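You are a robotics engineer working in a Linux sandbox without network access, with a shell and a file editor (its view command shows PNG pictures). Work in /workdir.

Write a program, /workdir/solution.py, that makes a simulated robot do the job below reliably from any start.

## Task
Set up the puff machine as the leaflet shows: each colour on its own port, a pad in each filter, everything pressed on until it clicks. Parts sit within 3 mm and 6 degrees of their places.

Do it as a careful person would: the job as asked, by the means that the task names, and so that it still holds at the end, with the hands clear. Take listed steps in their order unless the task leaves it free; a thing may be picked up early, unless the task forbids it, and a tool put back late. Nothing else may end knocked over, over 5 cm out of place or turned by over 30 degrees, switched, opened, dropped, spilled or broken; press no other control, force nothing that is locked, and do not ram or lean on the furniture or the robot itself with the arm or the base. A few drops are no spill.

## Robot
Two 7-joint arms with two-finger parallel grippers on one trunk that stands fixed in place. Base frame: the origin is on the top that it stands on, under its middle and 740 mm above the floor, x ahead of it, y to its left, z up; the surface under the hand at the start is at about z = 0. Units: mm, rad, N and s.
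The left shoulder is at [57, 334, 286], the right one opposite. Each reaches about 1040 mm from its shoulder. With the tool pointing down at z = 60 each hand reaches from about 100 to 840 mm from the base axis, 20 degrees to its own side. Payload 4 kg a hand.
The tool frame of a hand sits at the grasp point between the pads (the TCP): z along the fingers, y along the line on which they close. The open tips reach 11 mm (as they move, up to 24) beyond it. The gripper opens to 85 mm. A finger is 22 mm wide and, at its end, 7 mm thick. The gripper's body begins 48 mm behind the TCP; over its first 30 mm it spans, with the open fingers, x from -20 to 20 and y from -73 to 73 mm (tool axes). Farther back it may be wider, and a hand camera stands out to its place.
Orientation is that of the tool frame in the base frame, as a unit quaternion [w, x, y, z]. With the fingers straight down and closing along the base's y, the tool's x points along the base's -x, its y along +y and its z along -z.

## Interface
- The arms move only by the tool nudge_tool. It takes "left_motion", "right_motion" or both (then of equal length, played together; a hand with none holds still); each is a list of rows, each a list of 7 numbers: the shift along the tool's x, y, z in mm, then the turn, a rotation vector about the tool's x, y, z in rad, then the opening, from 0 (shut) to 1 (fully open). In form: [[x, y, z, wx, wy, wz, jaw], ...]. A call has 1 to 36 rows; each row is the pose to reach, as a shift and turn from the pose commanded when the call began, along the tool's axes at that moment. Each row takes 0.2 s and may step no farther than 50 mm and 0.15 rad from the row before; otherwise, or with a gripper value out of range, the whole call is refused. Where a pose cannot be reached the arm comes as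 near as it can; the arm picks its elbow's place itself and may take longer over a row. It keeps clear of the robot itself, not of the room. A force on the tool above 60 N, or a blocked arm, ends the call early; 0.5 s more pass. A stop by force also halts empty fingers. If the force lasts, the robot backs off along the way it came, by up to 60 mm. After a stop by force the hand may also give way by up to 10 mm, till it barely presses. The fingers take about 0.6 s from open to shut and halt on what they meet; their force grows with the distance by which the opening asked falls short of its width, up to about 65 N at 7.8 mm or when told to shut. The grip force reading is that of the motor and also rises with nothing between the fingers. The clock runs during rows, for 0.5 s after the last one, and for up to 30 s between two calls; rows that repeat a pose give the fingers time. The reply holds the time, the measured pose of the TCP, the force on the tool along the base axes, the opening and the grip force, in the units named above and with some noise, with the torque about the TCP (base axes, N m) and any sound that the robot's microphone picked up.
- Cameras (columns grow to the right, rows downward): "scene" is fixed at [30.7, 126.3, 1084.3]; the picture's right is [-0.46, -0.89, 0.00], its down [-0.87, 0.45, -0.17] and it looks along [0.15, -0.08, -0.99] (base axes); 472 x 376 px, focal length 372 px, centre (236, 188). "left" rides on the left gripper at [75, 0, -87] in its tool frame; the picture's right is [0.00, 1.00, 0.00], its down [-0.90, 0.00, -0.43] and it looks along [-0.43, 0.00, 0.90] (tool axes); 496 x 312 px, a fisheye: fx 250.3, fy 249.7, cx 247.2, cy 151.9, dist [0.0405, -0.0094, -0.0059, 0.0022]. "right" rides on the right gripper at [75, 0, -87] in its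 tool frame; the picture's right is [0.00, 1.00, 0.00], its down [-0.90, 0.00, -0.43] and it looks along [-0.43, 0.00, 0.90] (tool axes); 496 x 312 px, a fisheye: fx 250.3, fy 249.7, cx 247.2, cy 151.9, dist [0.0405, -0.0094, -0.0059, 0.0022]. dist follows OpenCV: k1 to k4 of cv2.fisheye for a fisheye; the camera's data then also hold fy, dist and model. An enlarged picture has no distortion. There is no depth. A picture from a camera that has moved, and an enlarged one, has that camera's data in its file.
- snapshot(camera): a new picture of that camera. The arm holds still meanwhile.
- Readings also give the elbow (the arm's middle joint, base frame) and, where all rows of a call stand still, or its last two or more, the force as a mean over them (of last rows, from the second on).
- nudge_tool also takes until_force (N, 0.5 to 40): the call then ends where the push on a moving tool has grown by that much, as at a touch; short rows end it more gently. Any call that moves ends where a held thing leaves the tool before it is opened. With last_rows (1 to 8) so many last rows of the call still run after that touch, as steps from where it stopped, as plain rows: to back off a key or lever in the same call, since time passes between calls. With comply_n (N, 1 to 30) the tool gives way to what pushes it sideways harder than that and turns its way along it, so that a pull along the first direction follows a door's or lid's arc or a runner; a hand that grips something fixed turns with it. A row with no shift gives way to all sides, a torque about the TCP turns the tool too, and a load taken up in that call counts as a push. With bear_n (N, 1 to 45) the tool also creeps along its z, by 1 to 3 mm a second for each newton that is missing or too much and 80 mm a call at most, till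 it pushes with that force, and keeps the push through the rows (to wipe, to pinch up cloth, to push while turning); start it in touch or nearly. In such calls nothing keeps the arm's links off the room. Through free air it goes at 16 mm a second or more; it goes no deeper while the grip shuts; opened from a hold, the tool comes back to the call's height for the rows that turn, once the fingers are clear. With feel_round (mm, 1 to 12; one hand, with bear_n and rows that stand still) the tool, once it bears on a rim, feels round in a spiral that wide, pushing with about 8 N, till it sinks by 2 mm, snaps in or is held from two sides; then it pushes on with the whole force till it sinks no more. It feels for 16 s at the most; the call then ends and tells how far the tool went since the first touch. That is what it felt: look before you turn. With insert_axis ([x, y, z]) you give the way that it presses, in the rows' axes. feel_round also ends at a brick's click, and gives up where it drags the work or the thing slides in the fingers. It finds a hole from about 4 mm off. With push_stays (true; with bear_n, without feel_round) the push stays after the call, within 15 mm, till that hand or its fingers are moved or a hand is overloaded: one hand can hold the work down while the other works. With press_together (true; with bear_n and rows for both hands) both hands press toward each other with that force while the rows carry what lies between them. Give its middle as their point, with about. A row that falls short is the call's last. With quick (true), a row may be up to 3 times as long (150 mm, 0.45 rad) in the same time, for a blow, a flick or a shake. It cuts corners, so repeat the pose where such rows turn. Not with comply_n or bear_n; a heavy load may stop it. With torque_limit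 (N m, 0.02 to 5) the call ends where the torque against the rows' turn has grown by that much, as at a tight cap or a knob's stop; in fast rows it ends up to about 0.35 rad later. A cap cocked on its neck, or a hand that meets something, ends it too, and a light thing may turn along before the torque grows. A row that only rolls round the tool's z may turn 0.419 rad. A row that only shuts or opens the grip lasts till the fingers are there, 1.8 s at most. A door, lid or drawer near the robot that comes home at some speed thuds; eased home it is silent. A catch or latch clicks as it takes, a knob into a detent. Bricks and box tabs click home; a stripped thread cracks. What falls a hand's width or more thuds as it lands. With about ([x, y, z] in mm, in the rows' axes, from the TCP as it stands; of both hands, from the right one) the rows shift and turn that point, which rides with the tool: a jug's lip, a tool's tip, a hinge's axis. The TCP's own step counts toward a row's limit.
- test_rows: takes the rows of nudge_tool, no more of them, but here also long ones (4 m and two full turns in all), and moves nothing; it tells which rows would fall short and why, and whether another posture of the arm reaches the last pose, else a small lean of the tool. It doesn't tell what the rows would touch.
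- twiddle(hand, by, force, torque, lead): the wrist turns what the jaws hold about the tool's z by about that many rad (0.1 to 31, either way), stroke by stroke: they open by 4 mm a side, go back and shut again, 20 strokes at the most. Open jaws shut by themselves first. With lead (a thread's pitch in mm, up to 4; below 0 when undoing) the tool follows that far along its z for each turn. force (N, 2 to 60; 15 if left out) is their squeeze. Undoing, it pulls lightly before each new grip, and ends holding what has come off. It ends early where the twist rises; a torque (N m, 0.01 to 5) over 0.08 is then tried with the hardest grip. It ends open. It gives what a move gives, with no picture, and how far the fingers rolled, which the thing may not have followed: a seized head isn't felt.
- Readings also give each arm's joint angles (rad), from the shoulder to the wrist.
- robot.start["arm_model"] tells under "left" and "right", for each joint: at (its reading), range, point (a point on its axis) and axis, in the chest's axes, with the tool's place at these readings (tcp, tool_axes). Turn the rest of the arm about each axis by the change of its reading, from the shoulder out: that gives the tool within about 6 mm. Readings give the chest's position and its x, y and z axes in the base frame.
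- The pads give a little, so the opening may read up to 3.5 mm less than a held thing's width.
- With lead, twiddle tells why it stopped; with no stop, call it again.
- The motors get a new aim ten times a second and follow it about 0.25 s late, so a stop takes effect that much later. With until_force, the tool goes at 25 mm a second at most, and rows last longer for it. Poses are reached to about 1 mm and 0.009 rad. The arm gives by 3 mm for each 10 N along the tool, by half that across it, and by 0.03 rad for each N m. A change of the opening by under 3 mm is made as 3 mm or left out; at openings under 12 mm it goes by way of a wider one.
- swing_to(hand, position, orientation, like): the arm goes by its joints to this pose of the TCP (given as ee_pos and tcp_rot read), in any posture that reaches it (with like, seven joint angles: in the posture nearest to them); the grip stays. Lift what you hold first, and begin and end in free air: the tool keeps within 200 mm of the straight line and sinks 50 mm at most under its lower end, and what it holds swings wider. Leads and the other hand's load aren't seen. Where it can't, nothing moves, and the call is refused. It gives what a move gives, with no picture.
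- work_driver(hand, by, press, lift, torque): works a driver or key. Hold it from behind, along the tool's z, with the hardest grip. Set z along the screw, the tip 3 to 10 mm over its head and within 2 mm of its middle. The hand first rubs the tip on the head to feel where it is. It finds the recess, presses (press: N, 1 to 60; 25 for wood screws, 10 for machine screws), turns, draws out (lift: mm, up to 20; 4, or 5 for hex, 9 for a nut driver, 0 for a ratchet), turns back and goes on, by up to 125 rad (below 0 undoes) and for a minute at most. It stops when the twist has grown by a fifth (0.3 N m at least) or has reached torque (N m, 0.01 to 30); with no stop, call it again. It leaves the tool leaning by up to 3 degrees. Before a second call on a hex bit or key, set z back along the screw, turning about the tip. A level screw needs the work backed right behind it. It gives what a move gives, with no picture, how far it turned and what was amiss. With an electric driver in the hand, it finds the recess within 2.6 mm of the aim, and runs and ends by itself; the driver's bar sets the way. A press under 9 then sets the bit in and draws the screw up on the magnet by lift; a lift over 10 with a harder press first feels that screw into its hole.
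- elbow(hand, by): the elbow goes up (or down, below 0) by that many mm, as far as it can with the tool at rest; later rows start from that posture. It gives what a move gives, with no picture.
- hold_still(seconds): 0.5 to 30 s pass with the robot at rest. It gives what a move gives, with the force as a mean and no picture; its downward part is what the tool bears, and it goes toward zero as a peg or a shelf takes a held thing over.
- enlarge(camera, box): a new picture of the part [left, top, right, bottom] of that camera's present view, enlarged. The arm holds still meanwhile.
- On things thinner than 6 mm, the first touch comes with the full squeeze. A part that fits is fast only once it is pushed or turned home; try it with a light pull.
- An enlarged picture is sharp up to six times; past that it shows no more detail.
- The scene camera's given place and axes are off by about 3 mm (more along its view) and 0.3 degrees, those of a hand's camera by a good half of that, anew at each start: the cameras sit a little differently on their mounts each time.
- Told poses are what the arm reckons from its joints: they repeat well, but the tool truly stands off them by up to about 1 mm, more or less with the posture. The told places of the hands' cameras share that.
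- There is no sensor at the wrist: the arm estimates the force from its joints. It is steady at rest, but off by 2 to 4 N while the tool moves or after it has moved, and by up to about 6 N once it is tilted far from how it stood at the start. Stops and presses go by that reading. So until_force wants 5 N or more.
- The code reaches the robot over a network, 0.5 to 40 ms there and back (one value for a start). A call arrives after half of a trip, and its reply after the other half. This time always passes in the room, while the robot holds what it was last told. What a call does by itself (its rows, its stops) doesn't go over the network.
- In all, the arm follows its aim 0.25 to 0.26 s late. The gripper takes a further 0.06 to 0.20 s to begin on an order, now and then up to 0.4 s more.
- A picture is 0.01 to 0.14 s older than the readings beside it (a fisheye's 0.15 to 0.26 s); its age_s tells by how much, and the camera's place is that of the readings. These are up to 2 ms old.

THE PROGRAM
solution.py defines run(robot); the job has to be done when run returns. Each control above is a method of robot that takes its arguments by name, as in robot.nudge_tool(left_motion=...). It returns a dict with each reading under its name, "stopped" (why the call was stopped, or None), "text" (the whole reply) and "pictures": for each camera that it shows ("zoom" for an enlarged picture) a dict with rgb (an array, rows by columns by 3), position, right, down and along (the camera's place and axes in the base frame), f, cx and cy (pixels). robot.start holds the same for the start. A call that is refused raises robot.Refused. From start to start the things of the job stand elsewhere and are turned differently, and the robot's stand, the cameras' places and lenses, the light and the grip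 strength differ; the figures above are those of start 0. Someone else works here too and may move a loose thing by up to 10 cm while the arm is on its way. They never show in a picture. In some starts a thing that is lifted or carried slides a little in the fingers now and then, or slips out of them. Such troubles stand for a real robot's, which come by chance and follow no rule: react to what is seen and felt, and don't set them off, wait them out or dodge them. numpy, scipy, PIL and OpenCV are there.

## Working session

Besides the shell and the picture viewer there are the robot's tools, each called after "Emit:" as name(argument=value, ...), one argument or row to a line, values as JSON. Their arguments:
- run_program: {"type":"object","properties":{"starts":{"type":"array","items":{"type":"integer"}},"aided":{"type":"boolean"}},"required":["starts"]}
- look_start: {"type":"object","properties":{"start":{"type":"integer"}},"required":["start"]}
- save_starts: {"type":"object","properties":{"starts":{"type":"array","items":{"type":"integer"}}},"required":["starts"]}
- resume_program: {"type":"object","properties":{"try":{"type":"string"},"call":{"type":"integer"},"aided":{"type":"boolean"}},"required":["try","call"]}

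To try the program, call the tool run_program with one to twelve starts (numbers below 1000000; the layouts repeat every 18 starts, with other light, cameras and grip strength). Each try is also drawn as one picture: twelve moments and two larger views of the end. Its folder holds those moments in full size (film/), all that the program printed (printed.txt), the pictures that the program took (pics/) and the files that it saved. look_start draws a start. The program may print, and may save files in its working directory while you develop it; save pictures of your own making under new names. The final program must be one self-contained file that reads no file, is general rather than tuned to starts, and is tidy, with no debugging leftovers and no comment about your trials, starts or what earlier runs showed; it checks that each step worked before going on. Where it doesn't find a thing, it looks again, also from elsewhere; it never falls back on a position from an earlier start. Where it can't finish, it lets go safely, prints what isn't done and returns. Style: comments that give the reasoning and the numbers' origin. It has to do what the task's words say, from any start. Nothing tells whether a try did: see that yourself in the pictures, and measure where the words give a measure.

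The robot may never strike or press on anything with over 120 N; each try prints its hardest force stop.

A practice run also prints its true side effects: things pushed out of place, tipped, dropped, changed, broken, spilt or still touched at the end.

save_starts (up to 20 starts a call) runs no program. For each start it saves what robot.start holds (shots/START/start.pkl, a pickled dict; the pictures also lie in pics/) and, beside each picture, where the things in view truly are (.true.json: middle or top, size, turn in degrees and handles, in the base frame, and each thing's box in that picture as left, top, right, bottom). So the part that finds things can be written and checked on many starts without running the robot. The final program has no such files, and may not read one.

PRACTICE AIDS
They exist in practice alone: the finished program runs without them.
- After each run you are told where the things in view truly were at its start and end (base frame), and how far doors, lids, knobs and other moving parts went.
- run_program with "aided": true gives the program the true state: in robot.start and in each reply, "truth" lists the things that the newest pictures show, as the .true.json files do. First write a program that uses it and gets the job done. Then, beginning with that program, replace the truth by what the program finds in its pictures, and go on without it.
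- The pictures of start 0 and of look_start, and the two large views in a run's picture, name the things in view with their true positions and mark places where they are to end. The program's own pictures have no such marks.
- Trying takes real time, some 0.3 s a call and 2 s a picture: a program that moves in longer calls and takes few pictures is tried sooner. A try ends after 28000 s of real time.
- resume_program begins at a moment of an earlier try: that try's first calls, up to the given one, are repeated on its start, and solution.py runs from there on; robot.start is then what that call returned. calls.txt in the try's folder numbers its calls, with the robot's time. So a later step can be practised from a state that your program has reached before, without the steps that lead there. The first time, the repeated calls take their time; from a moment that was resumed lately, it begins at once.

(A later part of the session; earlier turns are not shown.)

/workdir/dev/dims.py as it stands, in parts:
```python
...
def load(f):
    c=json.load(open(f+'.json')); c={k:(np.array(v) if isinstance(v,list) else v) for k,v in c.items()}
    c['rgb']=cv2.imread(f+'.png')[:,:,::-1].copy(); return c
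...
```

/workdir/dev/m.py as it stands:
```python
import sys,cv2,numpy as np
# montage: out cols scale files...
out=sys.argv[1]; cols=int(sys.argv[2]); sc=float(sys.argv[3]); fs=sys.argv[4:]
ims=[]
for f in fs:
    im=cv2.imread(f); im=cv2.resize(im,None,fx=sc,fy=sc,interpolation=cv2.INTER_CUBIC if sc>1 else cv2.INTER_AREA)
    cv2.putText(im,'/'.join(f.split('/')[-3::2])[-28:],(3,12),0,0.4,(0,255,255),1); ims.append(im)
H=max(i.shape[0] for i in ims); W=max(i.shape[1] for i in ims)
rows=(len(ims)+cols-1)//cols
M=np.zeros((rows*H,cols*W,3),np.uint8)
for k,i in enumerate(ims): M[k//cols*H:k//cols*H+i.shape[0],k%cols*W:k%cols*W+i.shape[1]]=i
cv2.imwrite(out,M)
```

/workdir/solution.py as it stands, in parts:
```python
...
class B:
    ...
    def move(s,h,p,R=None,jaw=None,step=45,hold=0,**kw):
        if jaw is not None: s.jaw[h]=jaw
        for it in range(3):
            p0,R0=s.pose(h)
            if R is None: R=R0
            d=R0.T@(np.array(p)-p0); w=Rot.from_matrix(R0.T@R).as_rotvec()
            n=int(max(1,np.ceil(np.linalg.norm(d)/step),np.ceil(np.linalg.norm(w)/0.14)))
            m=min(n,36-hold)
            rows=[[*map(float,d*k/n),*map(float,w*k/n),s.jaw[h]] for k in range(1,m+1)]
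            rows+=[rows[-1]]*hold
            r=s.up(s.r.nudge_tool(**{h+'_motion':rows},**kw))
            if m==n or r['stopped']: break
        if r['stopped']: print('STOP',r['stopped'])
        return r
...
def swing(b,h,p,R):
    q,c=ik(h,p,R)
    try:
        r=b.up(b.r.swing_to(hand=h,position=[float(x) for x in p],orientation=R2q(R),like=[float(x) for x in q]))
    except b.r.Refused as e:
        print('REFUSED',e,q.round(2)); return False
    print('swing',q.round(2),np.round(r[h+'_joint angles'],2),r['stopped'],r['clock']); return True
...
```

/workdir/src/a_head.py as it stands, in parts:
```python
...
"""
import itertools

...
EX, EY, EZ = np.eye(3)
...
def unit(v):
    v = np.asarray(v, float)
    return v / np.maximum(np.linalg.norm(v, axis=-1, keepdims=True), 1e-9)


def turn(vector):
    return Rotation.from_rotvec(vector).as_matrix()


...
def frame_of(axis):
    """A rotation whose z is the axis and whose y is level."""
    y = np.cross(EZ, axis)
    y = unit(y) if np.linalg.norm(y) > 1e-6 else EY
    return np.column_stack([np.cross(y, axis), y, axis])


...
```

View /workdir/dev/scenes0.png

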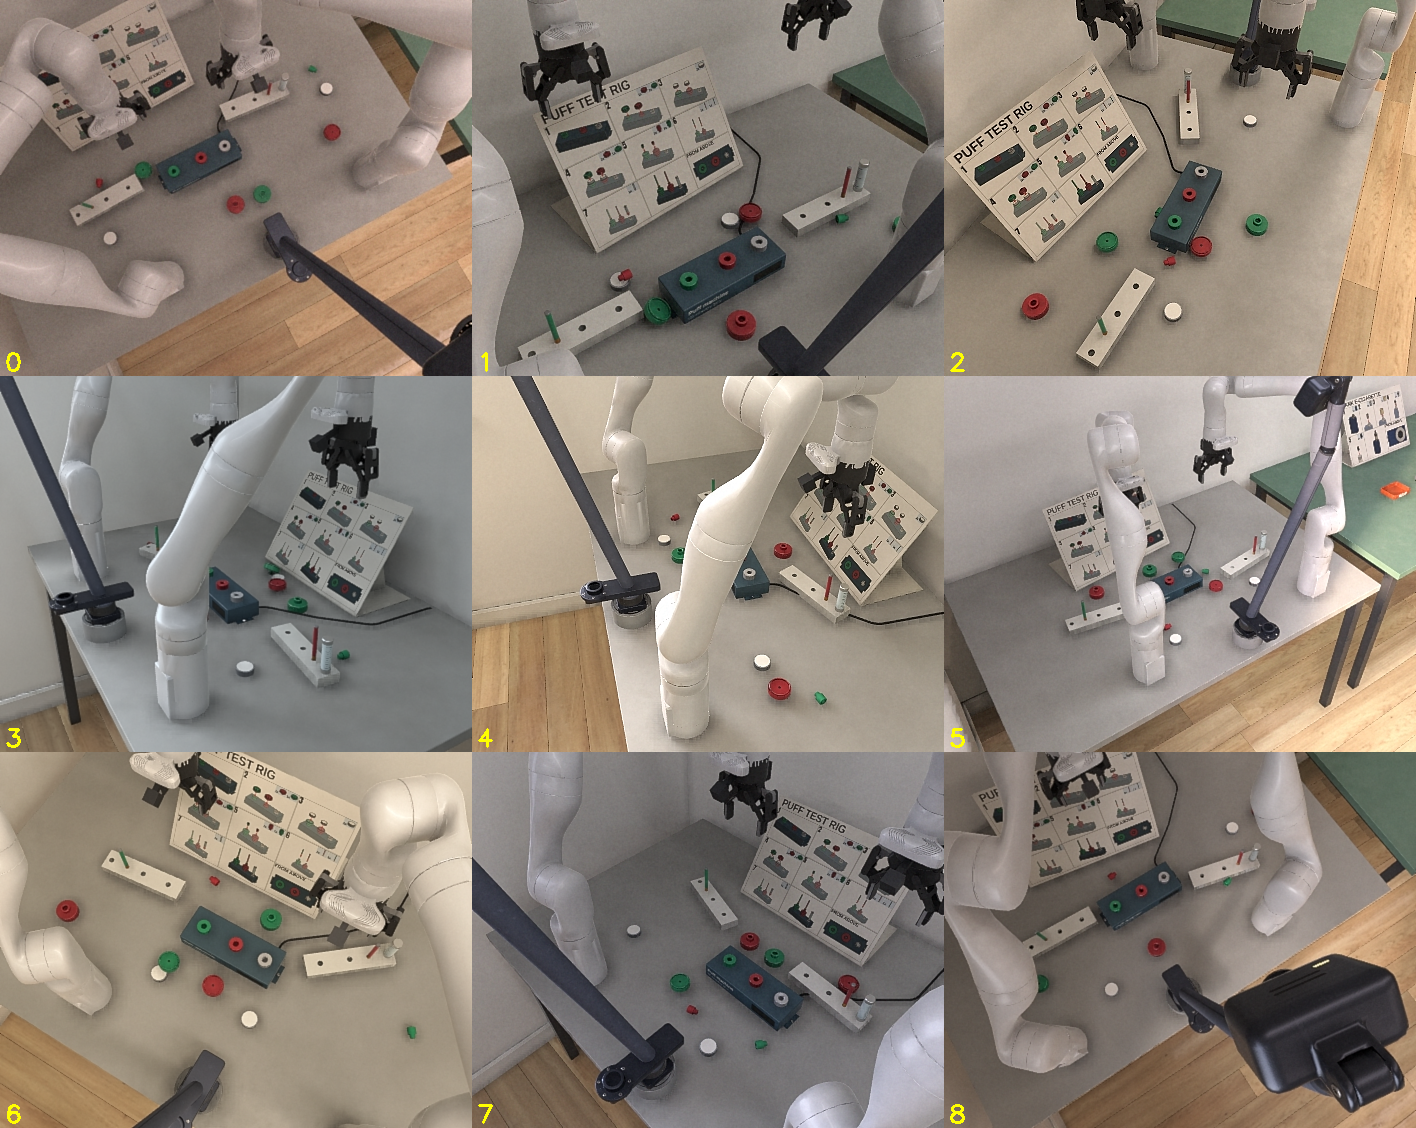

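```bash
cd /workdir && python dev/m.py dev/a.png 4 0.8 $(ls runs/006_start0/pics/*zoom.png | head -16); ls runs/*/pics | head -150 | tr '\n' ' '; cat shots/0/pics/*scene.true.json | head -60
```

```text
runs/002_start2/pics: 000_left.json 000_left.png 000_right.json 000_right.png 000_scene.json 000_scene.png 001_zoom.json 001_zoom.png 002_zoom.json 002_zoom.png 003_zoom.json 003_zoom.png 004_zoom.json 004_zoom.png 005_zoom.json 005_zoom.png 006_zoom.json 006_zoom.png 007_zoom.json 007_zoom.png 008_zoom.json 008_zoom.png 009_zoom.json 009_zoom.png 010_zoom.json 010_zoom.png 011_zoom.json 011_zoom.png 012_zoom.json 012_zoom.png  runs/003_start0/pics: 000_left.json 000_left.png 000_right.json 000_right.png 000_scene.json 000_scene.png 008_right.json 008_right.png 009_zoom.json 009_zoom.png 013_right.json 013_right.png 014_zoom.json 014_zoom.png 019_right.json 019_right.png 020_zoom.json 020_zoom.png 025_right.json 025_right.png 026_zoom.json 026_zoom.png 030_right.json 030_right.png 031_zoom.json 031_zoom.png 036_right.json 036_right.png 037_zoom.json 037_zoom.png  runs/004_start0/pics: 000_left.json 000_left.png 000_right.json 000_right.png 000_scene.json 000_scene.png 005_right.json 005_right.png 006_zoom.json 006_zoom.png 010_right.json 010_right.png 011_zoom.json 011_zoom.png 016_right.json 016_right.png 017_zoom.json 017_zoom.png 022_right.json 022_right.png  runs/005_start0/pics: 000_left.json 000_left.png 000_right.json 000_right.png 000_scene.json 000_scene.png 004_right.json 004_right.png 005_zoom.json 005_zoom.png 011_right.json 011_right.png 012_zoom.json 012_zoom.png 017_right.json 017_right.png 018_zoom.json 018_zoom.png 023_right.json 023_right.png 024_zoom.json 024_zoom.png 029_right.json 029_right.png 030_zoom.json 030_zoom.png 035_right.json 035_right.png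 036_zoom.json 036_zoom.png 041_right.json 041_right.png 042_zoom.json 042_zoom.png 047_right.json 047_right.png 048_zoom.json 048_zoom.png 053_right.json 053_right.png 054_zoom.json 054_zoom.png 059_right.json 059_right.png 060_zoom.json 060_zoom.png 066_left.json 066_left.png 067_zoom.json 067_zoom.png 069_left.json 069_left.png 070_zoom.json 070_zoom.png 072_left.json 072_left.png 073_zoom.json 073_zoom.png  runs/006_start0/pics: 000_left.json 000_left.png 000_right.json {"time_s": 0.0, "things": [{"name": "filter pad", "centre": [234.0, 426.0, 7.0], "size": [39.0, 39.0, 14.0], "yaw": 8.0, "tilt": 0, "foot_top_z": [0.0, 14.0], "box": [103, 231, 118, 245]}, {"name": "filter pad", "centre": [345.0, -349.0, 7.0], "size": [39.0, 39.0, 14.0], "yaw": 5.0, "tilt": 0, "foot_top_z": [0.0, 14.0], "box": [319, 82, 333, 96]}, {"name": "green filter cup", "centre": [369.0, 257.0, 15.0], "size": [49.0, 49.0, 29.0], "yaw": 35.0, "tilt": 0, "foot_top_z": [0.0, 29.0], "box": [135, 161, 152, 179]}, {"name": "green filter cover", "centre": [146.0, -19.0, 15.0], "size": [52.0, 52.0, 29.0], "yaw": -99.0, "tilt": 0, "foot_top_z": [0.0, 29.0], "box": [253, 185, 271, 203]}, {"name": "green seal", "centre": [419.0, -344.0, 10.0], "size": [19.0, 19.0, 25.0], "yaw": 125.0, "tilt": 90, "foot_top_z": [-4.0, 23.0], "box": [308, 65, 317, 73]}, {"name": "green e-cigarette", "centre": [336.0, 433.0, 56.0], "size": [9.0, 9.0, 104.0], "yaw": -87.0, "tilt": 0, "foot_top_z": [4.0, 108.0], "box": [79, 202, 94, 209]}, {"name": "red filter cup", "centre": [214.0, -291.0, 15.0], "size": [49.0, 49.0, 29.0], "yaw": 24.0, "tilt": 0, "foot_top_z": [0.0, 29.0], "box": [323, 124, 341, 141]}, {"name": "red filter cover", "centre": [155.0, 64.0, 15.0], "size": [52.0, 52.0, 29.0], "yaw": -119.0, "tilt": 0, "foot_top_z":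 [0.0, 29.0], "box": [227, 195, 245, 214]}, {"name": "red seal", "centre": [396.0, 390.0, 9.0], "size": [19.0, 19.0, 25.0], "yaw": -121.0, "tilt": 90, "foot_top_z": [-3.0, 22.0], "box": [96, 178, 103, 188]}, {"name": "red e-cigarette", "centre": [407.0, -179.0, 56.0], "size": [9.0, 9.0, 104.0], "yaw": -94.0, "tilt": 0, "foot_top_z": [4.0, 108.0], "box": [267, 80, 273, 96]}, {"name": "flow tube", "centre": [404.0, -223.0, 58.0], "size": [22.0, 22.0, 92.0], "yaw": -94.0, "tilt": 0, "foot_top_z": [12.0, 104.0], "box": [278, 72, 289, 92]}, {"name": "puff machine leaflet", "centre": [631.0, 219.0, 133.0], "size": [420.0, 193.0, 265.0], "yaw": -86.0, "tilt": 0, "foot_top_z": [0.0, 265.0], "box": [0, 0, 194, 151]}, {"name": "parts block", "centre": [410.0, -134.0, 12.0], "size": [210.0, 52.0, 24.0], "yaw": -94.0, "tilt": 0, "foot_top_z": [0.0, 24.0], "box": [219, 80, 290, 123]}, {"name": "parts block", "centre": [338.0, 388.0, 12.0], "size": [210.0, 52.0, 24.0], "yaw": -87.0, "tilt": 0, "foot_top_z": [0.0, 24.0], "box": [70, 174, 145, 226]}]}
```

View /workdir/dev/a.png

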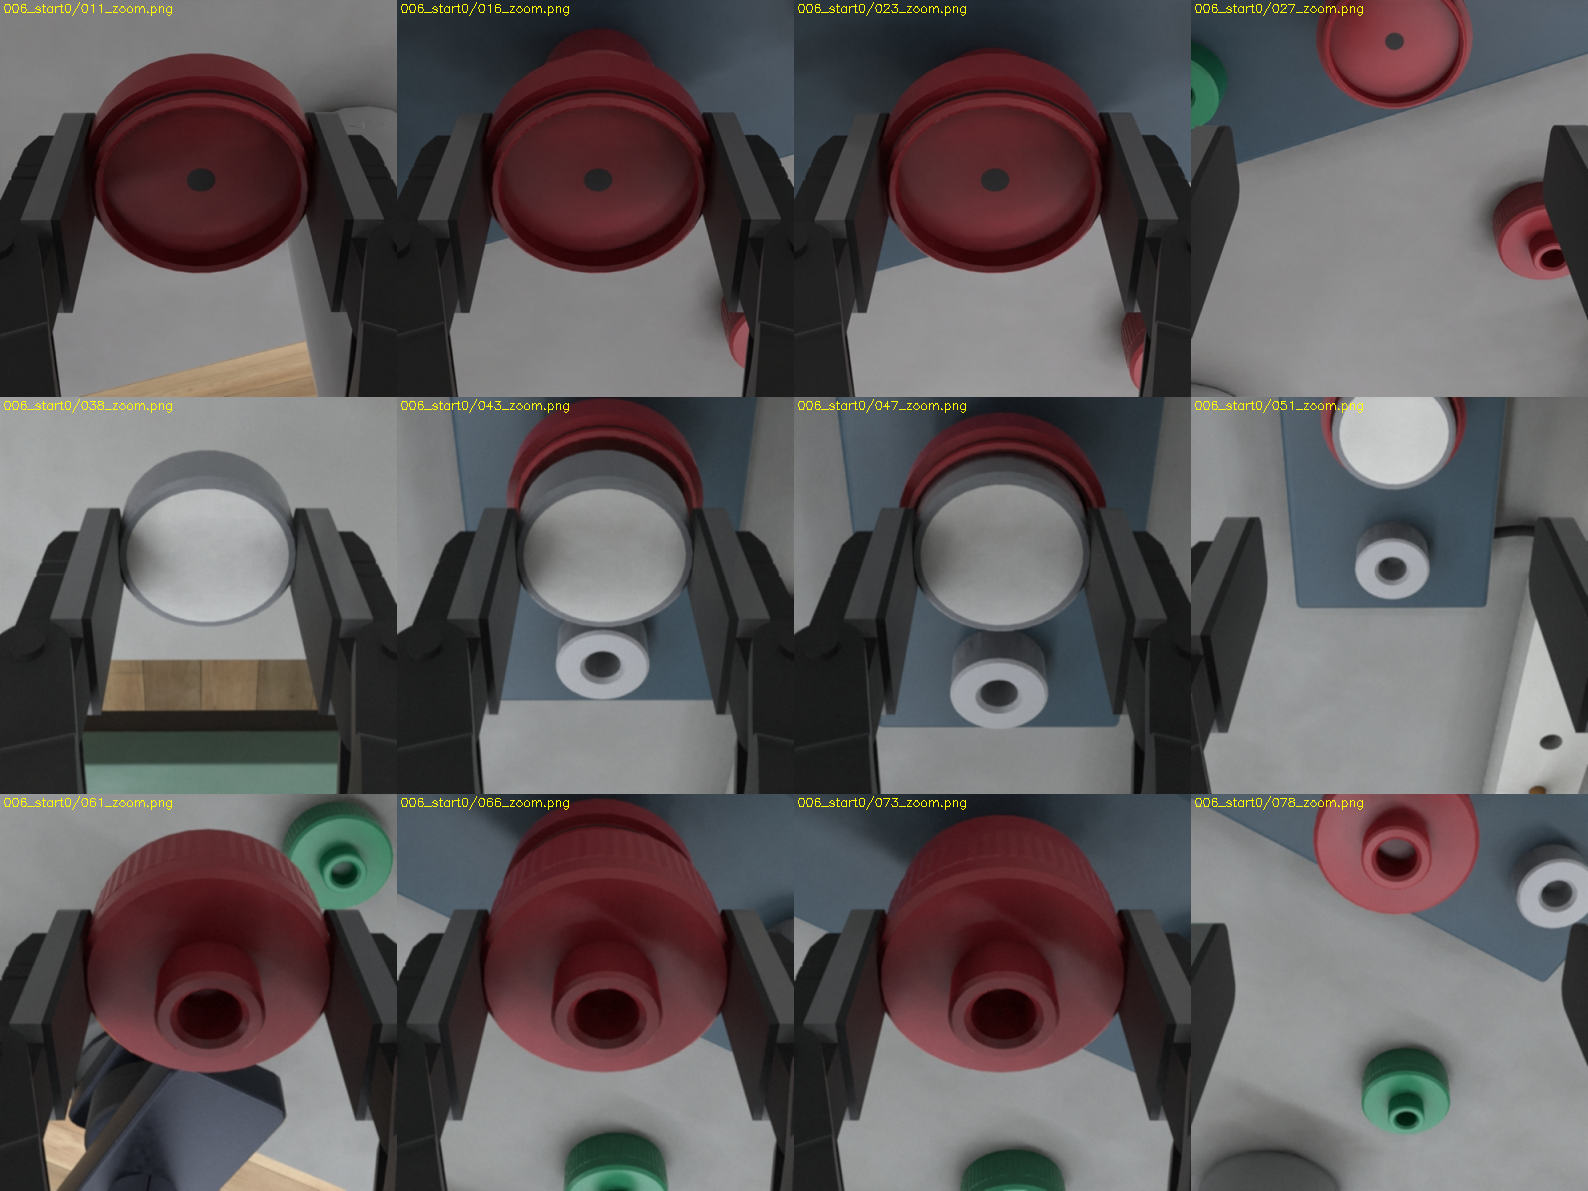

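```bash
cd /workdir && cat > dev/t0.py <<'E'
import pickle,json,glob,numpy as np
np.set_printoptions(precision=1,suppress=True,linewidth=170)
for s in range(18):
    d=pickle.load(open(f'shots/{s}/start.pkl','rb'))
    T={}
    for f in glob.glob(f'shots/{s}/pics/*.true.json'):
        for t in json.load(open(f))['things']: T[(t['name'],tuple(t['centre']))]=t
    L=[t for t in T.values() if 'leaflet' in t['name']]; B=[t for t in T.values() if 'block' in t['name']]
    print(s,d['left_ee_pos'],d['right_ee_pos'],d['chest position'][2],'L',[(t['centre'][:2],t['yaw']) for t in L],'B',[(t['centre'][:2],t['yaw']) for t in B])
print(d['arm_model']['left']); print(d.keys())
E
python dev/t0.py
```

```text
0 [402.8, 221.5, 280.5] [371.6, -58.5, 317.4] 285.8 L [([631.0, 219.0], -86.0)] B [([410.0, -134.0], -94.0), ([338.0, 388.0], -87.0)]
1 [535.9, 90.2, 307.1] [525.7, -460.9, 283.6] 285.7 L [([584.0, -68.0], -82.0)] B [([290.0, -347.0], -92.0), ([300.0, 225.0], -90.0)]
2 [434.4, 151.1, 336.5] [407.9, -211.0, 329.1] 285.7 L [([602.0, -278.0], 169.0)] B [([249.0, -90.0], -155.0)]
3 [424.6, 176.7, 290.7] [464.6, -282.1, 360.5] 285.7 L [([659.0, -39.0], -90.0)] B [([290.0, 302.0], -69.0), ([348.0, -320.0], -96.0)]
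4 [416.2, 194.1, 366.4] [428.6, -167.0, 327.1] 286.0 L [([653.0, 85.0], -87.0)] B [([466.0, -60.0], -69.0), ([341.0, 368.0], -76.0)]
5 [414.1, 200.1, 299.8] [430.9, -160.9, 319.6] 285.8 L [([611.0, 167.0], -83.0)] B [([325.0, 359.0], -98.0), ([285.0, -221.0], -82.0)]
6 [455.9, 295.5, 288.5] [363.1, -98.0, 344.4] 285.9 L [([576.0, 177.0], -89.0)] B [([367.0, 389.0], -85.0), ([425.0, -151.0], -52.0)]
7 [431.5, 159.0, 352.9] [411.7, -204.5, 360.8] 285.7 L [([665.0, 58.0], -89.0)] B [([427.0, -145.0], -94.0), ([466.0, 286.0], -109.0)]
8 [458.6, -30.7, 367.6] [511.2, -434.1, 275.8] 285.9 L [([584.0, -12.0], -99.0)] B [([253.0, -306.0], -103.0), ([346.0, 199.0], -92.0)]
9 [489.4, 236.2, 269.8] [434.8, -150.3, 276.9] 285.8 L [([552.0, 72.0], -98.0)] B [([380.0, 254.0], -91.0), ([308.0, -298.0], -97.0)]
10 [431.3, 160.4, 351.0] [371.2, -271.5, 323.3] 285.7 L [([641.0, 90.0], -96.0)] B [([319.0, -228.0], -89.0), ([405.0, 241.0], -79.0)]
11 [391.2, 240.7, 347.4] [535.3, -92.3, 284.9] 285.7 L [([591.0, -79.0], -85.0)] B [([381.0, -216.0], -106.0), ([272.0, 325.0], -93.0)]
12 [453.4, 75.6, 348.5] [472.3, -269.5, 262.3] 285.8 L [([600.0, 21.0], -91.0)] B [([415.0, -260.0], -69.0), ([277.0, 287.0], -106.0)]
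13 [459.7, -11.7, 368.4] [208.3, -781.1, 270.6] 285.7 L [([599.0, -137.0], -84.0)] B [([382.0, 49.0], -119.0), ([346.0, -486.0], -94.0)]
14 [454.3, 70.8, 368.4] [498.7, -424.5, 345.7] 285.7 L [([599.0, -87.0], -91.0)] B [([309.0, -373.0], -91.0), ([307.0, 228.0], -72.0)]
15 [433.8, 151.8, 352.3] [424.6, -177.4, 364.5] 285.7 L [([611.0, 24.0], -84.0)] B [([419.0, 285.0], -71.0), ([416.0, -305.0], -85.0)]
16 [381.9, 255.8, 334.3] [443.8, -119.0, 304.1] 285.7 L [([686.0, -269.0], 179.0)] B [([326.0, -137.0], -171.0)]
17 [533.2, 305.9, 275.7] [445.1, -114.0, 259.1] 285.8 L [([608.0, 184.0], -82.0)] B [([335.0, -164.0], -88.0), ([391.0, 341.0], -119.0)]
{'at': [-0.61226, 0.76498, -1.32732, 1.39766, 0.73758, 1.5303, 2.47488], 'range': [[-3.05433, 3.05433], [-2.19911, 2.19911], [-3.05433, 3.05433], [0.03491, 2.53073], [-3.05433, 3.05433], [-2.04204, 2.04204], [-3.05433, 3.05433]], 'point': [[60.0, 330.0, -128.3], [56.9, 334.4, 0.0], [172.5, 423.4, 151.8], [288.9, 503.3, 307.8], [450.3, 371.2, 303.8], [533.5, 305.9, 299.5], [533.5, 305.7, 132.0]], 'axis': [[0.0, 0.0, -1.0], [-0.5747, 0.8183, 0.0], [0.5667, 0.398, 0.7214], [0.4344, 0.5996, -0.6722], [0.7873, -0.6153, -0.0401], [0.6158, 0.7879, -0.0002], [0.0002, -0.0004, -1.0]], 'slides': [False, False, False, False, False, False, False], 'tcp': [533.5, 305.6, -10.0], 'tool_axes': [[-1.0, -0.0033, -0.0002], [-0.0033, 1.0, -0.0004], [0.0002, -0.0004, -1.0]]}
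dict_keys(['stopped', 'text', 'clock', 'left_ee_pos', 'left_tcp_rot', 'left_force', 'left_torque', 'left_finger_gap', 'left_grip_force', 'left_joint angles', 'left_elbow', 'right_ee_pos', 'right_tcp_rot', 'right_force', 'right_torque', 'right_finger_gap', 'right_grip_force', 'right_joint angles', 'right_elbow', 'chest position', 'chest axes', 'pictures', 'arm_model'])
```

View /workdir/dev/b.png

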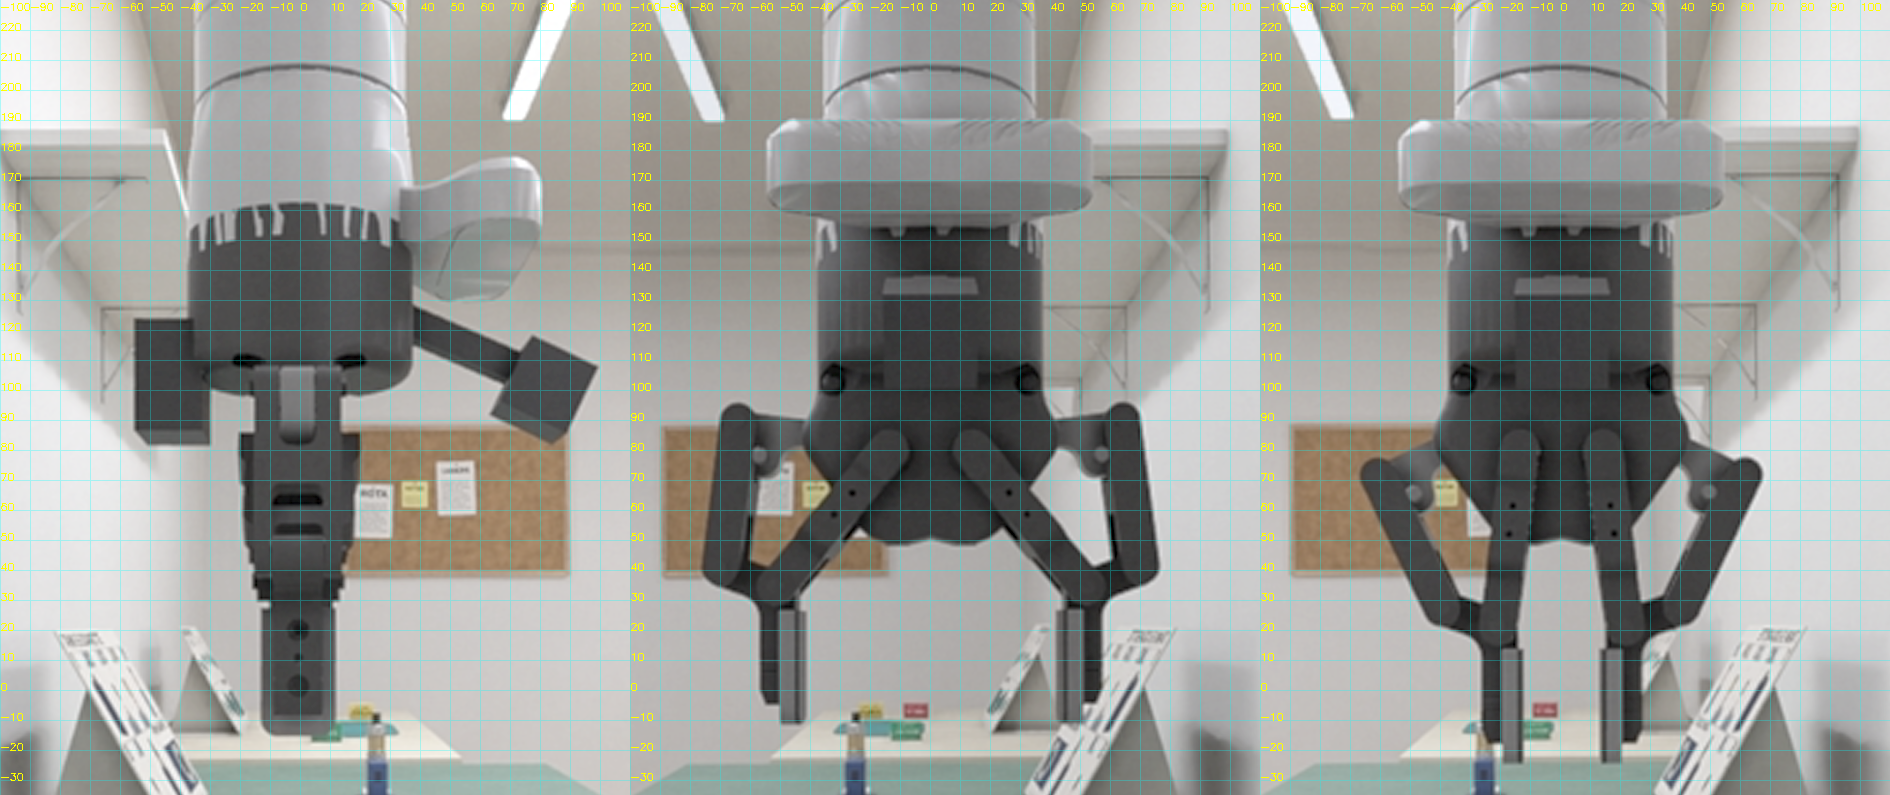

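```bash
cd /workdir && cat > src/c_solids.py <<'E'


# ---------------------------------------------------------------- room taken up by things and arms

def box(low, high, origin=np.zeros(3), axes=np.eye(3), round_=False):
    """A solid between two corners in the given frame; a round one is a drum about its z."""
    low, high = np.array(low, float), np.array(high, float)
    return origin + axes @ (low + high) / 2, axes, (high - low) / 2, round_


def drum(radius, low, high, origin=np.zeros(3), axes=np.eye(3)):
    return box((-radius, -radius, low), (radius, radius, high), origin, axes, True)


def rod(start, end, radius):
    return drum(radius, 0, np.linalg.norm(end - start), start, frame_of(unit(end - start)))


def moved(solids, origin, axes):
    return [(origin + axes @ middle, axes @ own, half, round_) for middle, own, half, round_ in solids]


class Space:
    """Solids to measure distances to."""

    def __init__(self, solids):
        self.middle, self.axes, self.half, self.round = (np.array(column) for column in zip(*solids))

    def _distances(self, points, which):
        local = np.abs((points[None] - self.middle[which, None]) @ self.axes[which])
        out = local - self.half[which, None]
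        round_ = self.round[which]
        out[round_, :, 0] = np.hypot(local[round_, :, 0], local[round_, :, 1]) - self.half[which][round_, :1]
        out[round_, :, 1] = -1e3
        return np.linalg.norm(np.maximum(out, 0), axis=2) + np.minimum(out.max(axis=2), 0)

    def distance(self, points, cap):
        """Each point's distance to the nearest solid (below 0 inside), at most cap."""
        middle = points.mean(axis=0, keepdims=True)
        spread = np.linalg.norm(points - middle, axis=1).max()
        near = np.flatnonzero(self._distances(middle, np.arange(len(self.half)))[:, 0] < spread + cap)
        if len(near) == 0:
            return np.full(len(points), float(cap))
        return np.minimum(self._distances(points, near).min(axis=0), cap)

    def hides(self, points, eye):
        """Which of the points lie behind a solid as seen from the eye."""
        start = (points[None] - self.middle[:, None]) @ self.axes
        way = (eye - points)[None] @ self.axes
        way[np.abs(way) < 1e-6] = 1e-6
        half = self.half[:, None]
        first, last = np.sort([(-half - start) / way, (half - start) / way], axis=0)
        first, last = np.maximum(first.max(axis=2), 0), np.minimum(last.min(axis=2), 1)
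        # A drum is met if the stretch through its box comes near enough to its axis.
        nearest = np.clip(-(start * way)[..., :2].sum(axis=2) / (way[..., :2] ** 2).sum(axis=2), first, last)
        off_axis = np.linalg.norm((start + nearest[..., None] * way)[..., :2], axis=2)
        return ((first < last) & (~self.round[:, None] | (off_axis < half[..., 0]))).any(axis=0)


def skin(solids, spacing):
    """Points on the surfaces of the solids."""
    points = []
    for middle, axes, half, round_ in solids:
        ticks = [np.linspace(-h, h, int(np.ceil(2 * h / spacing)) + 1) for h in half]
        local = np.array(list(itertools.product(*ticks)))
        local = local[(np.abs(local) >= half - 1e-6).any(axis=1)]
        if round_:
            off_axis = np.maximum(np.hypot(local[:, 0], local[:, 1]), 1e-6)
            local[:, :2] *= (np.abs(local[:, :2]).max(axis=1) / off_axis)[:, None]
        points.append(middle + local @ axes.T)
    return np.vstack(points)


def tip_reach(gap):
    """How far the tips stand beyond the TCP: they ride on 57.5 mm links, 11 mm out when open."""
    return np.sqrt(57.5 ** 2 - (gap / 2 - 5.7) ** 2) - 33


@functools.lru_cache(maxsize=None)
def gripper(gap):
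    """Fingers and body in the tool frame, as measured on side views of a hand."""
    w, e = gap / 2, tip_reach(gap)
    fingers, body = [], []
    for mirror in (np.eye(3), np.diag([1.0, -1, 1])):
        fingers += [box((-11, w, e - 7), (11, w + 7.5, e), axes=mirror),
                    box((-11, w, e - 41), (11, w + 13.5, e - 7), axes=mirror)]
        body += [box((-15, w - 2, e - 62), (15, w + 34, e - 41), axes=mirror),
                 box((-20, max(w - 20, 0), e - 80), (20, min(w + 48, 76), e - 62), axes=mirror)]
    body += [box((-20, -66 - w / 4, -100), (20, 66 + w / 4, min(e - 80, -60))),
             box((-20, -28, -60), (20, 28, -48)), drum(39, -180, -100),
             box((35, -16, -130), (98, 16, -80)), box((-56, -16, -124), (-30, 16, -81)),
             box((35, -46, -178), (80, 46, -128))]
    return fingers, body


@functools.lru_cache(maxsize=None)
def gripper_skin(gap):
    fingers, body = gripper(gap)
    return skin(fingers, 5.5), skin(body, 15)


# The robot's own fixed parts: the two arm columns and the camera mast, which leans backward.
ROBOT_BASE = [drum(52, 0, 340, np.array([60.0, 330, 0])), drum(52, 0, 340, np.array([60.0, -330, 0])),
              drum(48, 0, 70), drum(62, 70, 130), drum(30, 130, 600)]
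E
cat > src/d_arm.py <<'E'


# ---------------------------------------------------------------- the arms

DOWN = np.diag([-1.0, 1, -1])
UPPER_ARM, FOREARM, WRIST = 420.8, 314.4, 309.5     # link lengths out of robot.start["arm_model"]
FULL_GAP = 85.0


def about_z(angles):
    return turn(np.multiply.outer(angles, EZ))


def about_y(angles):
    return turn(np.multiply.outer(angles, EY))


class Hand:
    """One arm with its gripper and camera. A pose is a TCP position with the tool's axes.

    The joints turn about z, y, z, y, z, y, z. The arm likes its elbow upright over the line from
    shoulder to wrist (third joint at zero), so that is the posture planned with.
    """

    def __init__(self, robot, readings, side):
        self.robot, self.readings, self.side = robot, readings, side
        self.outward = 1 if side == "left" else -1
        self.shoulder = np.array([60, 330 * self.outward, 285.8])
        self.signs = np.array([-1, 1, 1, 1, 1, 1, 1] if side == "left" else [1, 1, -1, 1, -1, 1, -1])
        self.opening = FULL_GAP
        self.camera_error = np.zeros(6)     # shift and turn of the camera from its told place
        self.load = None                    # the held thing, in the tool frame
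        self.snapped = False

    def reading(self, name):
        return np.array(self.readings[f"{self.side}_{name}"], float)

    @property
    def pose(self):
        w, x, y, z = self.reading("tcp_rot")
        return self.reading("ee_pos"), Rotation.from_quat([x, y, z, w]).as_matrix()

    @property
    def gap(self):
        return float(self.reading("finger_gap"))

    def joints(self, positions, axes):
        """Joint angles for poses, and a cost that is infinite out of reach and grows near limits."""
        wrist = positions - WRIST * axes[..., 2] - self.shoulder
        span = np.linalg.norm(wrist, axis=-1)
        bend = np.arccos(np.clip((span ** 2 - UPPER_ARM ** 2 - FOREARM ** 2) / (2 * UPPER_ARM * FOREARM), -1, 1))
        heading = np.arctan2(wrist[..., 1], wrist[..., 0])
        lift = (np.arccos(wrist[..., 2] / span)
                - np.arctan2(FOREARM * np.sin(bend), UPPER_ARM + FOREARM * np.cos(bend)))
        rest = np.swapaxes(about_z(heading) @ about_y(lift + bend), -1, -2) @ axes * (-1, -1, 1)
        angles = np.stack([heading, lift, 0 * lift, bend, np.arctan2(rest[..., 1, 2], rest[..., 0, 2]),
                           np.arccos(np.clip(rest[..., 2, 2], -1, 1)),
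                           np.arctan2(rest[..., 2, 1], -rest[..., 2, 0])], axis=-1)
        # Inside the joints' ranges, and away from a stretched elbow or a straight wrist.
        low = np.array([-2.2, -1.0, -1, 0.35, -2.0, 0.4, -2.9])
        high = np.array([2.2, 1.9, 1, 2.47, 2.0, 1.98, 2.9])
        room = np.minimum(angles - low, high - angles)
        cost = (np.maximum(1 - room / 0.3, 0) ** 2).sum(axis=-1)
        return angles, np.where(room.min(axis=-1) < 0, np.inf, cost)

    def forward(self, angles):
        """Elbow, wrist, TCP and tool axes at the given joint angles."""
        t = np.moveaxis(angles, -1, 0)
        axes = about_z(t[0]) @ about_y(t[1])
        elbow = self.shoulder + UPPER_ARM * axes[..., 2]
        axes = axes @ about_z(t[2]) @ about_y(t[3])
        wrist = elbow + FOREARM * axes[..., 2]
        axes = axes @ about_z(t[4]) @ about_y(t[5]) @ about_z(t[6]) * (-1, -1, 1)
        return elbow, wrist, wrist + WRIST * axes[..., 2], axes

    def solids(self):
        """The room that arm and gripper take up now."""
        elbow, wrist, _, _ = self.forward(self.reading("joint angles") * self.signs)
        position, axes = self.pose
        fingers, body = gripper(round(self.gap))
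        return moved(fingers + body, position, axes) + [
            rod(self.shoulder, elbow, 60), rod(elbow, wrist, 55),
            drum(48, -WRIST - 50, -180, position, axes), drum(65, -65, 65, elbow)]

    def call(self, control, **arguments):
        reply = getattr(self.robot, control)(**arguments)
        self.readings.update({name: value for name, value in reply.items() if name != "pictures"})
        heard = " ".join(line for line in reply["text"].splitlines() if line.startswith("heard"))
        self.snapped |= "snap" in heard or "click" in heard
        return reply

    def follow(self, poses, stride=45.0, **options):
        """Moves through the poses on straight stretches. Returns why it was stopped, or None."""
        steps, (position, axes) = [], self.pose
        for next_position, next_axes in poses:
            twist = Rotation.from_matrix(axes.T @ next_axes).as_rotvec()
            count = int(np.ceil(max(np.linalg.norm(next_position - position) / stride,
                                    np.linalg.norm(twist) / 0.12, 1e-6)))
            steps += [(position + (next_position - position) * k / count, axes @ turn(twist * k / count))
                      for k in range(1, count + 1)]
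            position, axes = next_position, next_axes
        while steps:
            # Rows count from the measured pose, so each call also takes out the last one's error.
            position, axes = self.pose
            rows = []
            while steps and len(rows) < 36:
                row = np.r_[axes.T @ (steps[0][0] - position), Rotation.from_matrix(axes.T @ steps[0][1]).as_rotvec()]
                step = row - (rows[-1] if rows else 0)
                excess = max(np.linalg.norm(step[:3]) / 49.5, np.linalg.norm(step[3:]) / 0.148)
                if rows and excess > 1:
                    break
                if excess > 4:
                    return "fell short"
                rows.append(row - step * (1 - 1 / excess) if excess > 1 else row)
                if excess <= 1:
                    steps.pop(0)
            motion = [[*map(float, row), self.opening / FULL_GAP] for row in rows]
            stopped = self.call("nudge_tool", **{f"{self.side}_motion": motion}, **options)["stopped"]
            if stopped:
                return stopped
            if steps and np.linalg.norm(self.pose[0] - position - axes @ rows[-1][:3]) > 30:
                return "fell short"
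        return None

    def go(self, position, axes, **options):
        return self.follow([(position, axes)], **options)

    def shift(self, way, **options):
        position, axes = self.pose
        return self.go(position + way, axes, **options)

    def set_opening(self, opening):
        self.opening = float(np.clip(opening, 0, FULL_GAP))
        self.call("nudge_tool", **{f"{self.side}_motion": [[0, 0, 0, 0, 0, 0, self.opening / FULL_GAP]]})

    def swing(self, position, axes):
        """Goes by the joints into the planned posture. Tells whether it did."""
        x, y, z, w = Rotation.from_matrix(axes).as_quat()
        like = self.joints(position, axes)[0] * self.signs
        try:
            return not self.call("swing_to", hand=self.side, position=position.tolist(),
                                 orientation=[float(w), float(x), float(y), float(z)], like=like.tolist())["stopped"]
        except self.robot.Refused:
            return False
E
sed -i 's/^import itertools/import functools\nimport itertools/' src/a_head.py
cat > dev/build.py <<'E'
import sys,glob
# build.py [extra dev files]: joins src/*.py (and the extras) into solution.py
parts=[open(f).read() for f in sorted(glob.glob('/workdir/src/*.py'))]+[open(f).read() for f in sys.argv[1:]]
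open('/workdir/solution.py','w').write(''.join(parts))
E
cat > dev/x_pano.py <<'E'

def run(robot):
    import pickle,time
    readings=dict(robot.start); hands=[Hand(robot,readings,s) for s in ('left','right')]
    out=[]; truth={}
    for h in hands:
        p,R=h.pose; h.go(np.r_[p[:2],max(p[2],380)],R)
    def park(h): return np.array([300,330.*h.outward,400])
    order=sorted(hands,key=lambda h:abs(h.pose[0][1]))
    for h in order: print(h.side,h.swing(park(h),DOWN),h.reading('joint angles'))
    for h in hands:
        st=np.array([400,170.*h.outward,400]); head=np.arctan2(*(st-h.shoulder)[1::-1])
        for yaw in (-2.35,-0.8,0.8,2.35):
            R=about_z(head+yaw)@DOWN
            s=h.follow([(st,about_z(head)@DOWN),(st,R)] if yaw<-2 else [(st,R)])
            r=h.call('snapshot',camera=h.side)
            print(h.side,yaw,s,r['clock'],h.reading('joint angles'),(h.joints(st,R)[0]*h.signs).round(2))
            out.append((h.side,r['pictures'][h.side],{k:v for k,v in readings.items() if k.startswith(('left','right'))}))
            for t in r.get('truth',[]): truth[(t['name'],tuple(t['centre']))]=t
        h.follow([(st,about_z(head)@DOWN),(park(h),DOWN)])
    pickle.dump((out,list(truth.values())),open('out.pkl','wb'))
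E
python dev/build.py dev/x_pano.py && python -c "
exec(open('solution.py').read())
h=Hand(None,{},'right'); R=about_z(0.7)@about_y(0.3)@DOWN; p=np.array([400,-100,100.])
a,c=h.joints(p,R); print(a,c,h.forward(a)[2],np.abs(h.forward(a)[3]-R).max())
a,c=h.joints(np.array([p,p]),np.array([R,R])); print(c)
print([len(x) for x in gripper_skin(60)])
"
```

```text
[ 0.6139174   0.69693229  0.          1.61732781 -0.02814425  1.12644058
  3.07143823] inf [ 400. -100.  100.] 2.220446049250313e-16
[inf inf]
[332, 858]
```

Emit:
run_program(
  starts=[0,2,13],
  aided=true,
)

```text
start 0: the program crashed; ended at 28 s after 6 calls; force stops 0; side effects: none; picture: runs/010_start0/film.png
truly, at the start (base frame, mm): filter pad middle [234.0, 426.0, 7.0], turned 8.0 degrees; filter pad middle [345.0, -349.0, 7.0], turned 5.0 degrees; green filter cup middle [369.0, 257.0, 15.0], turned 35.0 degrees; green filter cover middle [146.0, -19.0, 15.0], turned -99.0 degrees; green seal middle [419.0, -344.0, 10.0], turned 125.0 degrees; green e-cigarette middle [336.0, 433.0, 56.0], turned -87.0 degrees; red filter cup middle [214.0, -291.0, 15.0], turned 24.0 degrees; red filter cover middle [155.0, 64.0, 15.0], turned -119.0 degrees; red seal middle [396.0, 390.0, 9.0], turned -121.0 degrees; red e-cigarette middle [407.0, -179.0, 56.0], turned -94.0 degrees; flow tube middle [404.0, -223.0, 58.0], turned -94.0 degrees; puff machine leaflet middle [631.0, 219.0, 133.0], turned -86.0 degrees; parts block middle [410.0, -134.0, 12.0], turned -94.0 degrees; parts block middle [338.0, 388.0, 12.0], turned -87.0 degrees
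truly, at the end (base frame, mm): filter pad middle [234.0, 426.0, 7.0], turned 8.0 degrees; filter pad middle [345.0, -349.0, 7.0], turned 5.0 degrees; green filter cup middle [369.0, 257.0, 15.0], turned 35.0 degrees; green filter cover middle [146.0, -19.0, 15.0], turned -99.0 degrees; green seal middle [419.0, -344.0, 10.0], turned 125.0 degrees; green e-cigarette middle [336.0, 433.0, 56.0], turned -87.0 degrees; red filter cup middle [214.0, -291.0, 15.0], turned 24.0 degrees; red filter cover middle [155.0, 64.0, 15.0], turned -119.0 degrees; red seal middle [396.0, 390.0, 9.0], turned -121.0 degrees; red e-cigarette middle [407.0, -179.0, 56.0], turned -94.0 degrees; flow tube middle [404.0, -223.0, 58.0], turned -94.0 degrees; puff machine leaflet middle [631.0, 219.0, 133.0], turned -86.0 degrees; parts block middle [410.0, -134.0, 12.0], turned -94.0 degrees; parts block middle [338.0, 388.0, 12.0], turned -87.0 degrees
right True [ 0.346 -0.195  0.271  1.724  0.051  1.604  3.06 ]
left True [-0.346 -0.176 -0.262  1.71  -0.045  1.602 -3.056]
Traceback (most recent call last):
  File "solution.py", line 417, in run
    print(h.side,yaw,s,r['clock'],h.reading('joint angles'),(h.joints(st,R)[0]*h.signs).round(2))
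                       ~^^^^^^^^^
KeyError: 'clock'

start 2: the program crashed; ended at 29 s after 6 calls; force stops 0; side effects: none; picture: runs/010_start2/film.png
truly, at the start (base frame, mm): filter pad middle [810.0, 112.0, 7.0], turned 59.0 degrees; filter pad middle [196.0, 82.0, 7.0], turned 126.0 degrees; green filter cup middle [722.0, -94.0, 15.0], turned 15.0 degrees; green filter cover middle [532.0, 208.0, 15.0], turned -65.0 degrees; green seal middle [596.0, -22.0, 9.0], turned 82.0 degrees; green e-cigarette middle [910.0, 7.0, 56.0], turned 174.0 degrees; red filter cup middle [646.0, 109.0, 15.0], turned 165.0 degrees; red filter cover middle [916.0, -159.0, 15.0], turned 156.0 degrees; red seal middle [706.0, 56.0, 9.0], turned 43.0 degrees; red e-cigarette middle [209.0, -109.0, 56.0], turned -155.0 degrees; flow tube middle [168.0, -128.0, 58.0], turned -155.0 degrees; puff machine leaflet middle [602.0, -278.0, 133.0], turned 169.0 degrees; parts block middle [249.0, -90.0, 12.0], turned -155.0 degrees
truly, at the end (base frame, mm): filter pad middle [810.0, 112.0, 7.0], turned 59.0 degrees; filter pad middle [196.0, 82.0, 7.0], turned 126.0 degrees; green filter cup middle [722.0, -94.0, 15.0], turned 15.0 degrees; green filter cover middle [532.0, 208.0, 15.0], turned -65.0 degrees; green seal middle [596.0, -22.0, 9.0], turned 82.0 degrees; green e-cigarette middle [910.0, 7.0, 56.0], turned 174.0 degrees; red filter cup middle [646.0, 109.0, 15.0], turned 165.0 degrees; red filter cover middle [916.0, -159.0, 15.0], turned 156.0 degrees; red seal middle [706.0, 56.0, 9.0], turned 43.0 degrees; red e-cigarette middle [209.0, -109.0, 56.0], turned -155.0 degrees; flow tube middle [168.0, -128.0, 58.0], turned -155.0 degrees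; puff machine leaflet middle [602.0, -278.0, 133.0], turned 169.0 degrees
left True [-0.361 -0.178 -0.278  1.709 -0.045  1.604 -3.053]
right True [ 0.361 -0.194  0.283  1.726  0.052  1.602  3.06 ]
Traceback (most recent call last):
  File "solution.py", line 417, in run
    print(h.side,yaw,s,r['clock'],h.reading('joint angles'),(h.joints(st,R)[0]*h.signs).round(2))
                       ~^^^^^^^^^
KeyError: 'clock'

start 13: the program crashed; ended at 40 s after 6 calls; force stops 0; side effects: none; picture: runs/010_start13/film.png
truly, at the start (base frame, mm): filter pad middle [137.0, 173.0, 7.0], turned 162.0 degrees; filter pad middle [489.0, -414.0, 7.0], turned -108.0 degrees; green filter cup middle [410.0, -204.0, 15.0], turned -131.0 degrees; green filter cover middle [139.0, -409.0, 15.0], turned -141.0 degrees; green seal middle [196.0, -616.0, 10.0], turned 28.0 degrees; green e-cigarette middle [403.0, 89.0, 56.0], turned -119.0 degrees; red filter cup middle [207.0, -248.0, 15.0], turned 1.0 degrees; red filter cover middle [148.0, -133.0, 15.0], turned 98.0 degrees; red seal middle [137.0, 135.0, 9.0], turned -109.0 degrees; red e-cigarette middle [343.0, -531.0, 56.0], turned -94.0 degrees; flow tube middle [339.0, -576.0, 58.0], turned -94.0 degrees; puff machine leaflet middle [599.0, -137.0, 133.0], turned -84.0 degrees; parts block middle [382.0, 49.0, 12.0], turned -119.0 degrees; parts block middle [346.0, -486.0, 12.0], turned -94.0 degrees
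truly, at the end (base frame, mm): filter pad middle [137.0, 173.0, 7.0], turned 162.0 degrees; filter pad middle [489.0, -414.0, 7.0], turned -108.0 degrees; green filter cup middle [410.0, -204.0, 15.0], turned -131.0 degrees; green filter cover middle [139.0, -409.0, 15.0], turned -141.0 degrees; green seal middle [196.0, -616.0, 10.0], turned 28.0 degrees; green e-cigarette middle [403.0, 89.0, 56.0], turned -119.0 degrees; red filter cup middle [207.0, -248.0, 15.0], turned 1.0 degrees; red filter cover middle [148.0, -133.0, 15.0], turned 98.0 degrees; red seal middle [137.0, 135.0, 9.0], turned -109.0 degrees; red e-cigarette middle [343.0, -531.0, 56.0], turned -94.0 degrees; flow tube middle [339.0, -576.0, 58.0], turned -94.0 degrees; parts block middle [382.0, 49.0, 12.0], turned -119.0 degrees; parts block middle [346.0, -486.0, 12.0], turned -94.0 degrees
left True [-0.283 -0.175 -0.211  1.71  -0.04   1.604 -3.07 ]
right True [ 0.335 -0.194  0.262  1.724  0.051  1.602  3.06 ]
Traceback (most recent call last):
  File "solution.py", line 417, in run
    print(h.side,yaw,s,r['clock'],h.reading('joint angles'),(h.joints(st,R)[0]*h.signs).round(2))
                       ~^^^^^^^^^
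KeyError: 'clock'
```

```bash
ls /workdir/runs
```

```text
002_start2
003_start0
004_start0
005_start0
006_start0
007_start0
008_start0
009_start0
010_start0
010_start13
010_start2
```

```bash
cd /workdir && python - <<'E'
s=open('src/d_arm.py').read()
s=s.replace('''    def go(self, position, axes, **options):''','''    def arc(self, start, end):
        """Poses from one set of joint angles to another with all joints turning evenly."""
        _, _, positions, axes = self.forward(np.linspace(start, end, 200))
        twists = Rotation.from_matrix(np.swapaxes(axes[:-1], 1, 2) @ axes[1:]).magnitude()
        rows = np.r_[0, np.cumsum(np.maximum(np.linalg.norm(np.diff(positions, axis=0), axis=1) / 43, twists / 0.115))]
        shares = np.interp(np.linspace(0, rows[-1], int(rows[-1]) + 2), rows, np.linspace(0, 1, 200))
        return start + shares[1:, None] * (end - start)

    def go(self, position, axes, **options):''')
open('src/d_arm.py','w').write(s)
E
cat > dev/x_pano.py <<'E'

def run(robot):
    import pickle,time
    readings=dict(robot.start); hands=[Hand(robot,readings,s) for s in ('left','right')]
    out=[]; truth={}
    for h in hands:
        p,R=h.pose; h.go(np.r_[p[:2],max(p[2],380)],R)
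    def park(h): return np.array([300,330.*h.outward,400]),about_z(-0.6*h.outward)@DOWN
    def trav(h,p,R):
        q=h.arc(h.joints(*h.pose)[0],h.joints(p,R)[0]); return h.follow(list(zip(*h.forward(q)[2:])))
    order=sorted(hands,key=lambda h:abs(h.pose[0][1]))
    for h in order: print(h.side,h.swing(*park(h)),h.reading('joint angles')) if 0 else h.swing(*park(h))
    for h in hands:
        st=np.array([400,170.*h.outward,400]); head=np.arctan2(*(st-h.shoulder)[1::-1])
        for yaw in (0.8,2.35,-2.35,-0.8):
            R=about_z(head-yaw*h.outward)@DOWN
            s=trav(h,st,R)
            r=h.call('snapshot',camera=h.side)
            e=np.abs(h.reading('joint angles')-h.joints(st,R)[0]*h.signs).max()
            if s or e>0.1: print(h.side,yaw,s,readings['clock'],h.reading('joint angles'),(h.joints(st,R)[0]*h.signs).round(2))
            out.append((h.side,r['pictures'][h.side],{k:v for k,v in readings.items() if k.startswith(('left','right'))}))
            for t in r.get('truth',[]): truth[(t['name'],tuple(t['centre']))]=t
        trav(h,*park(h))
    pickle.dump((out,list(truth.values())),open('out.pkl','wb'))
E
python dev/build.py dev/x_pano.py
```

```text
(no output)
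```

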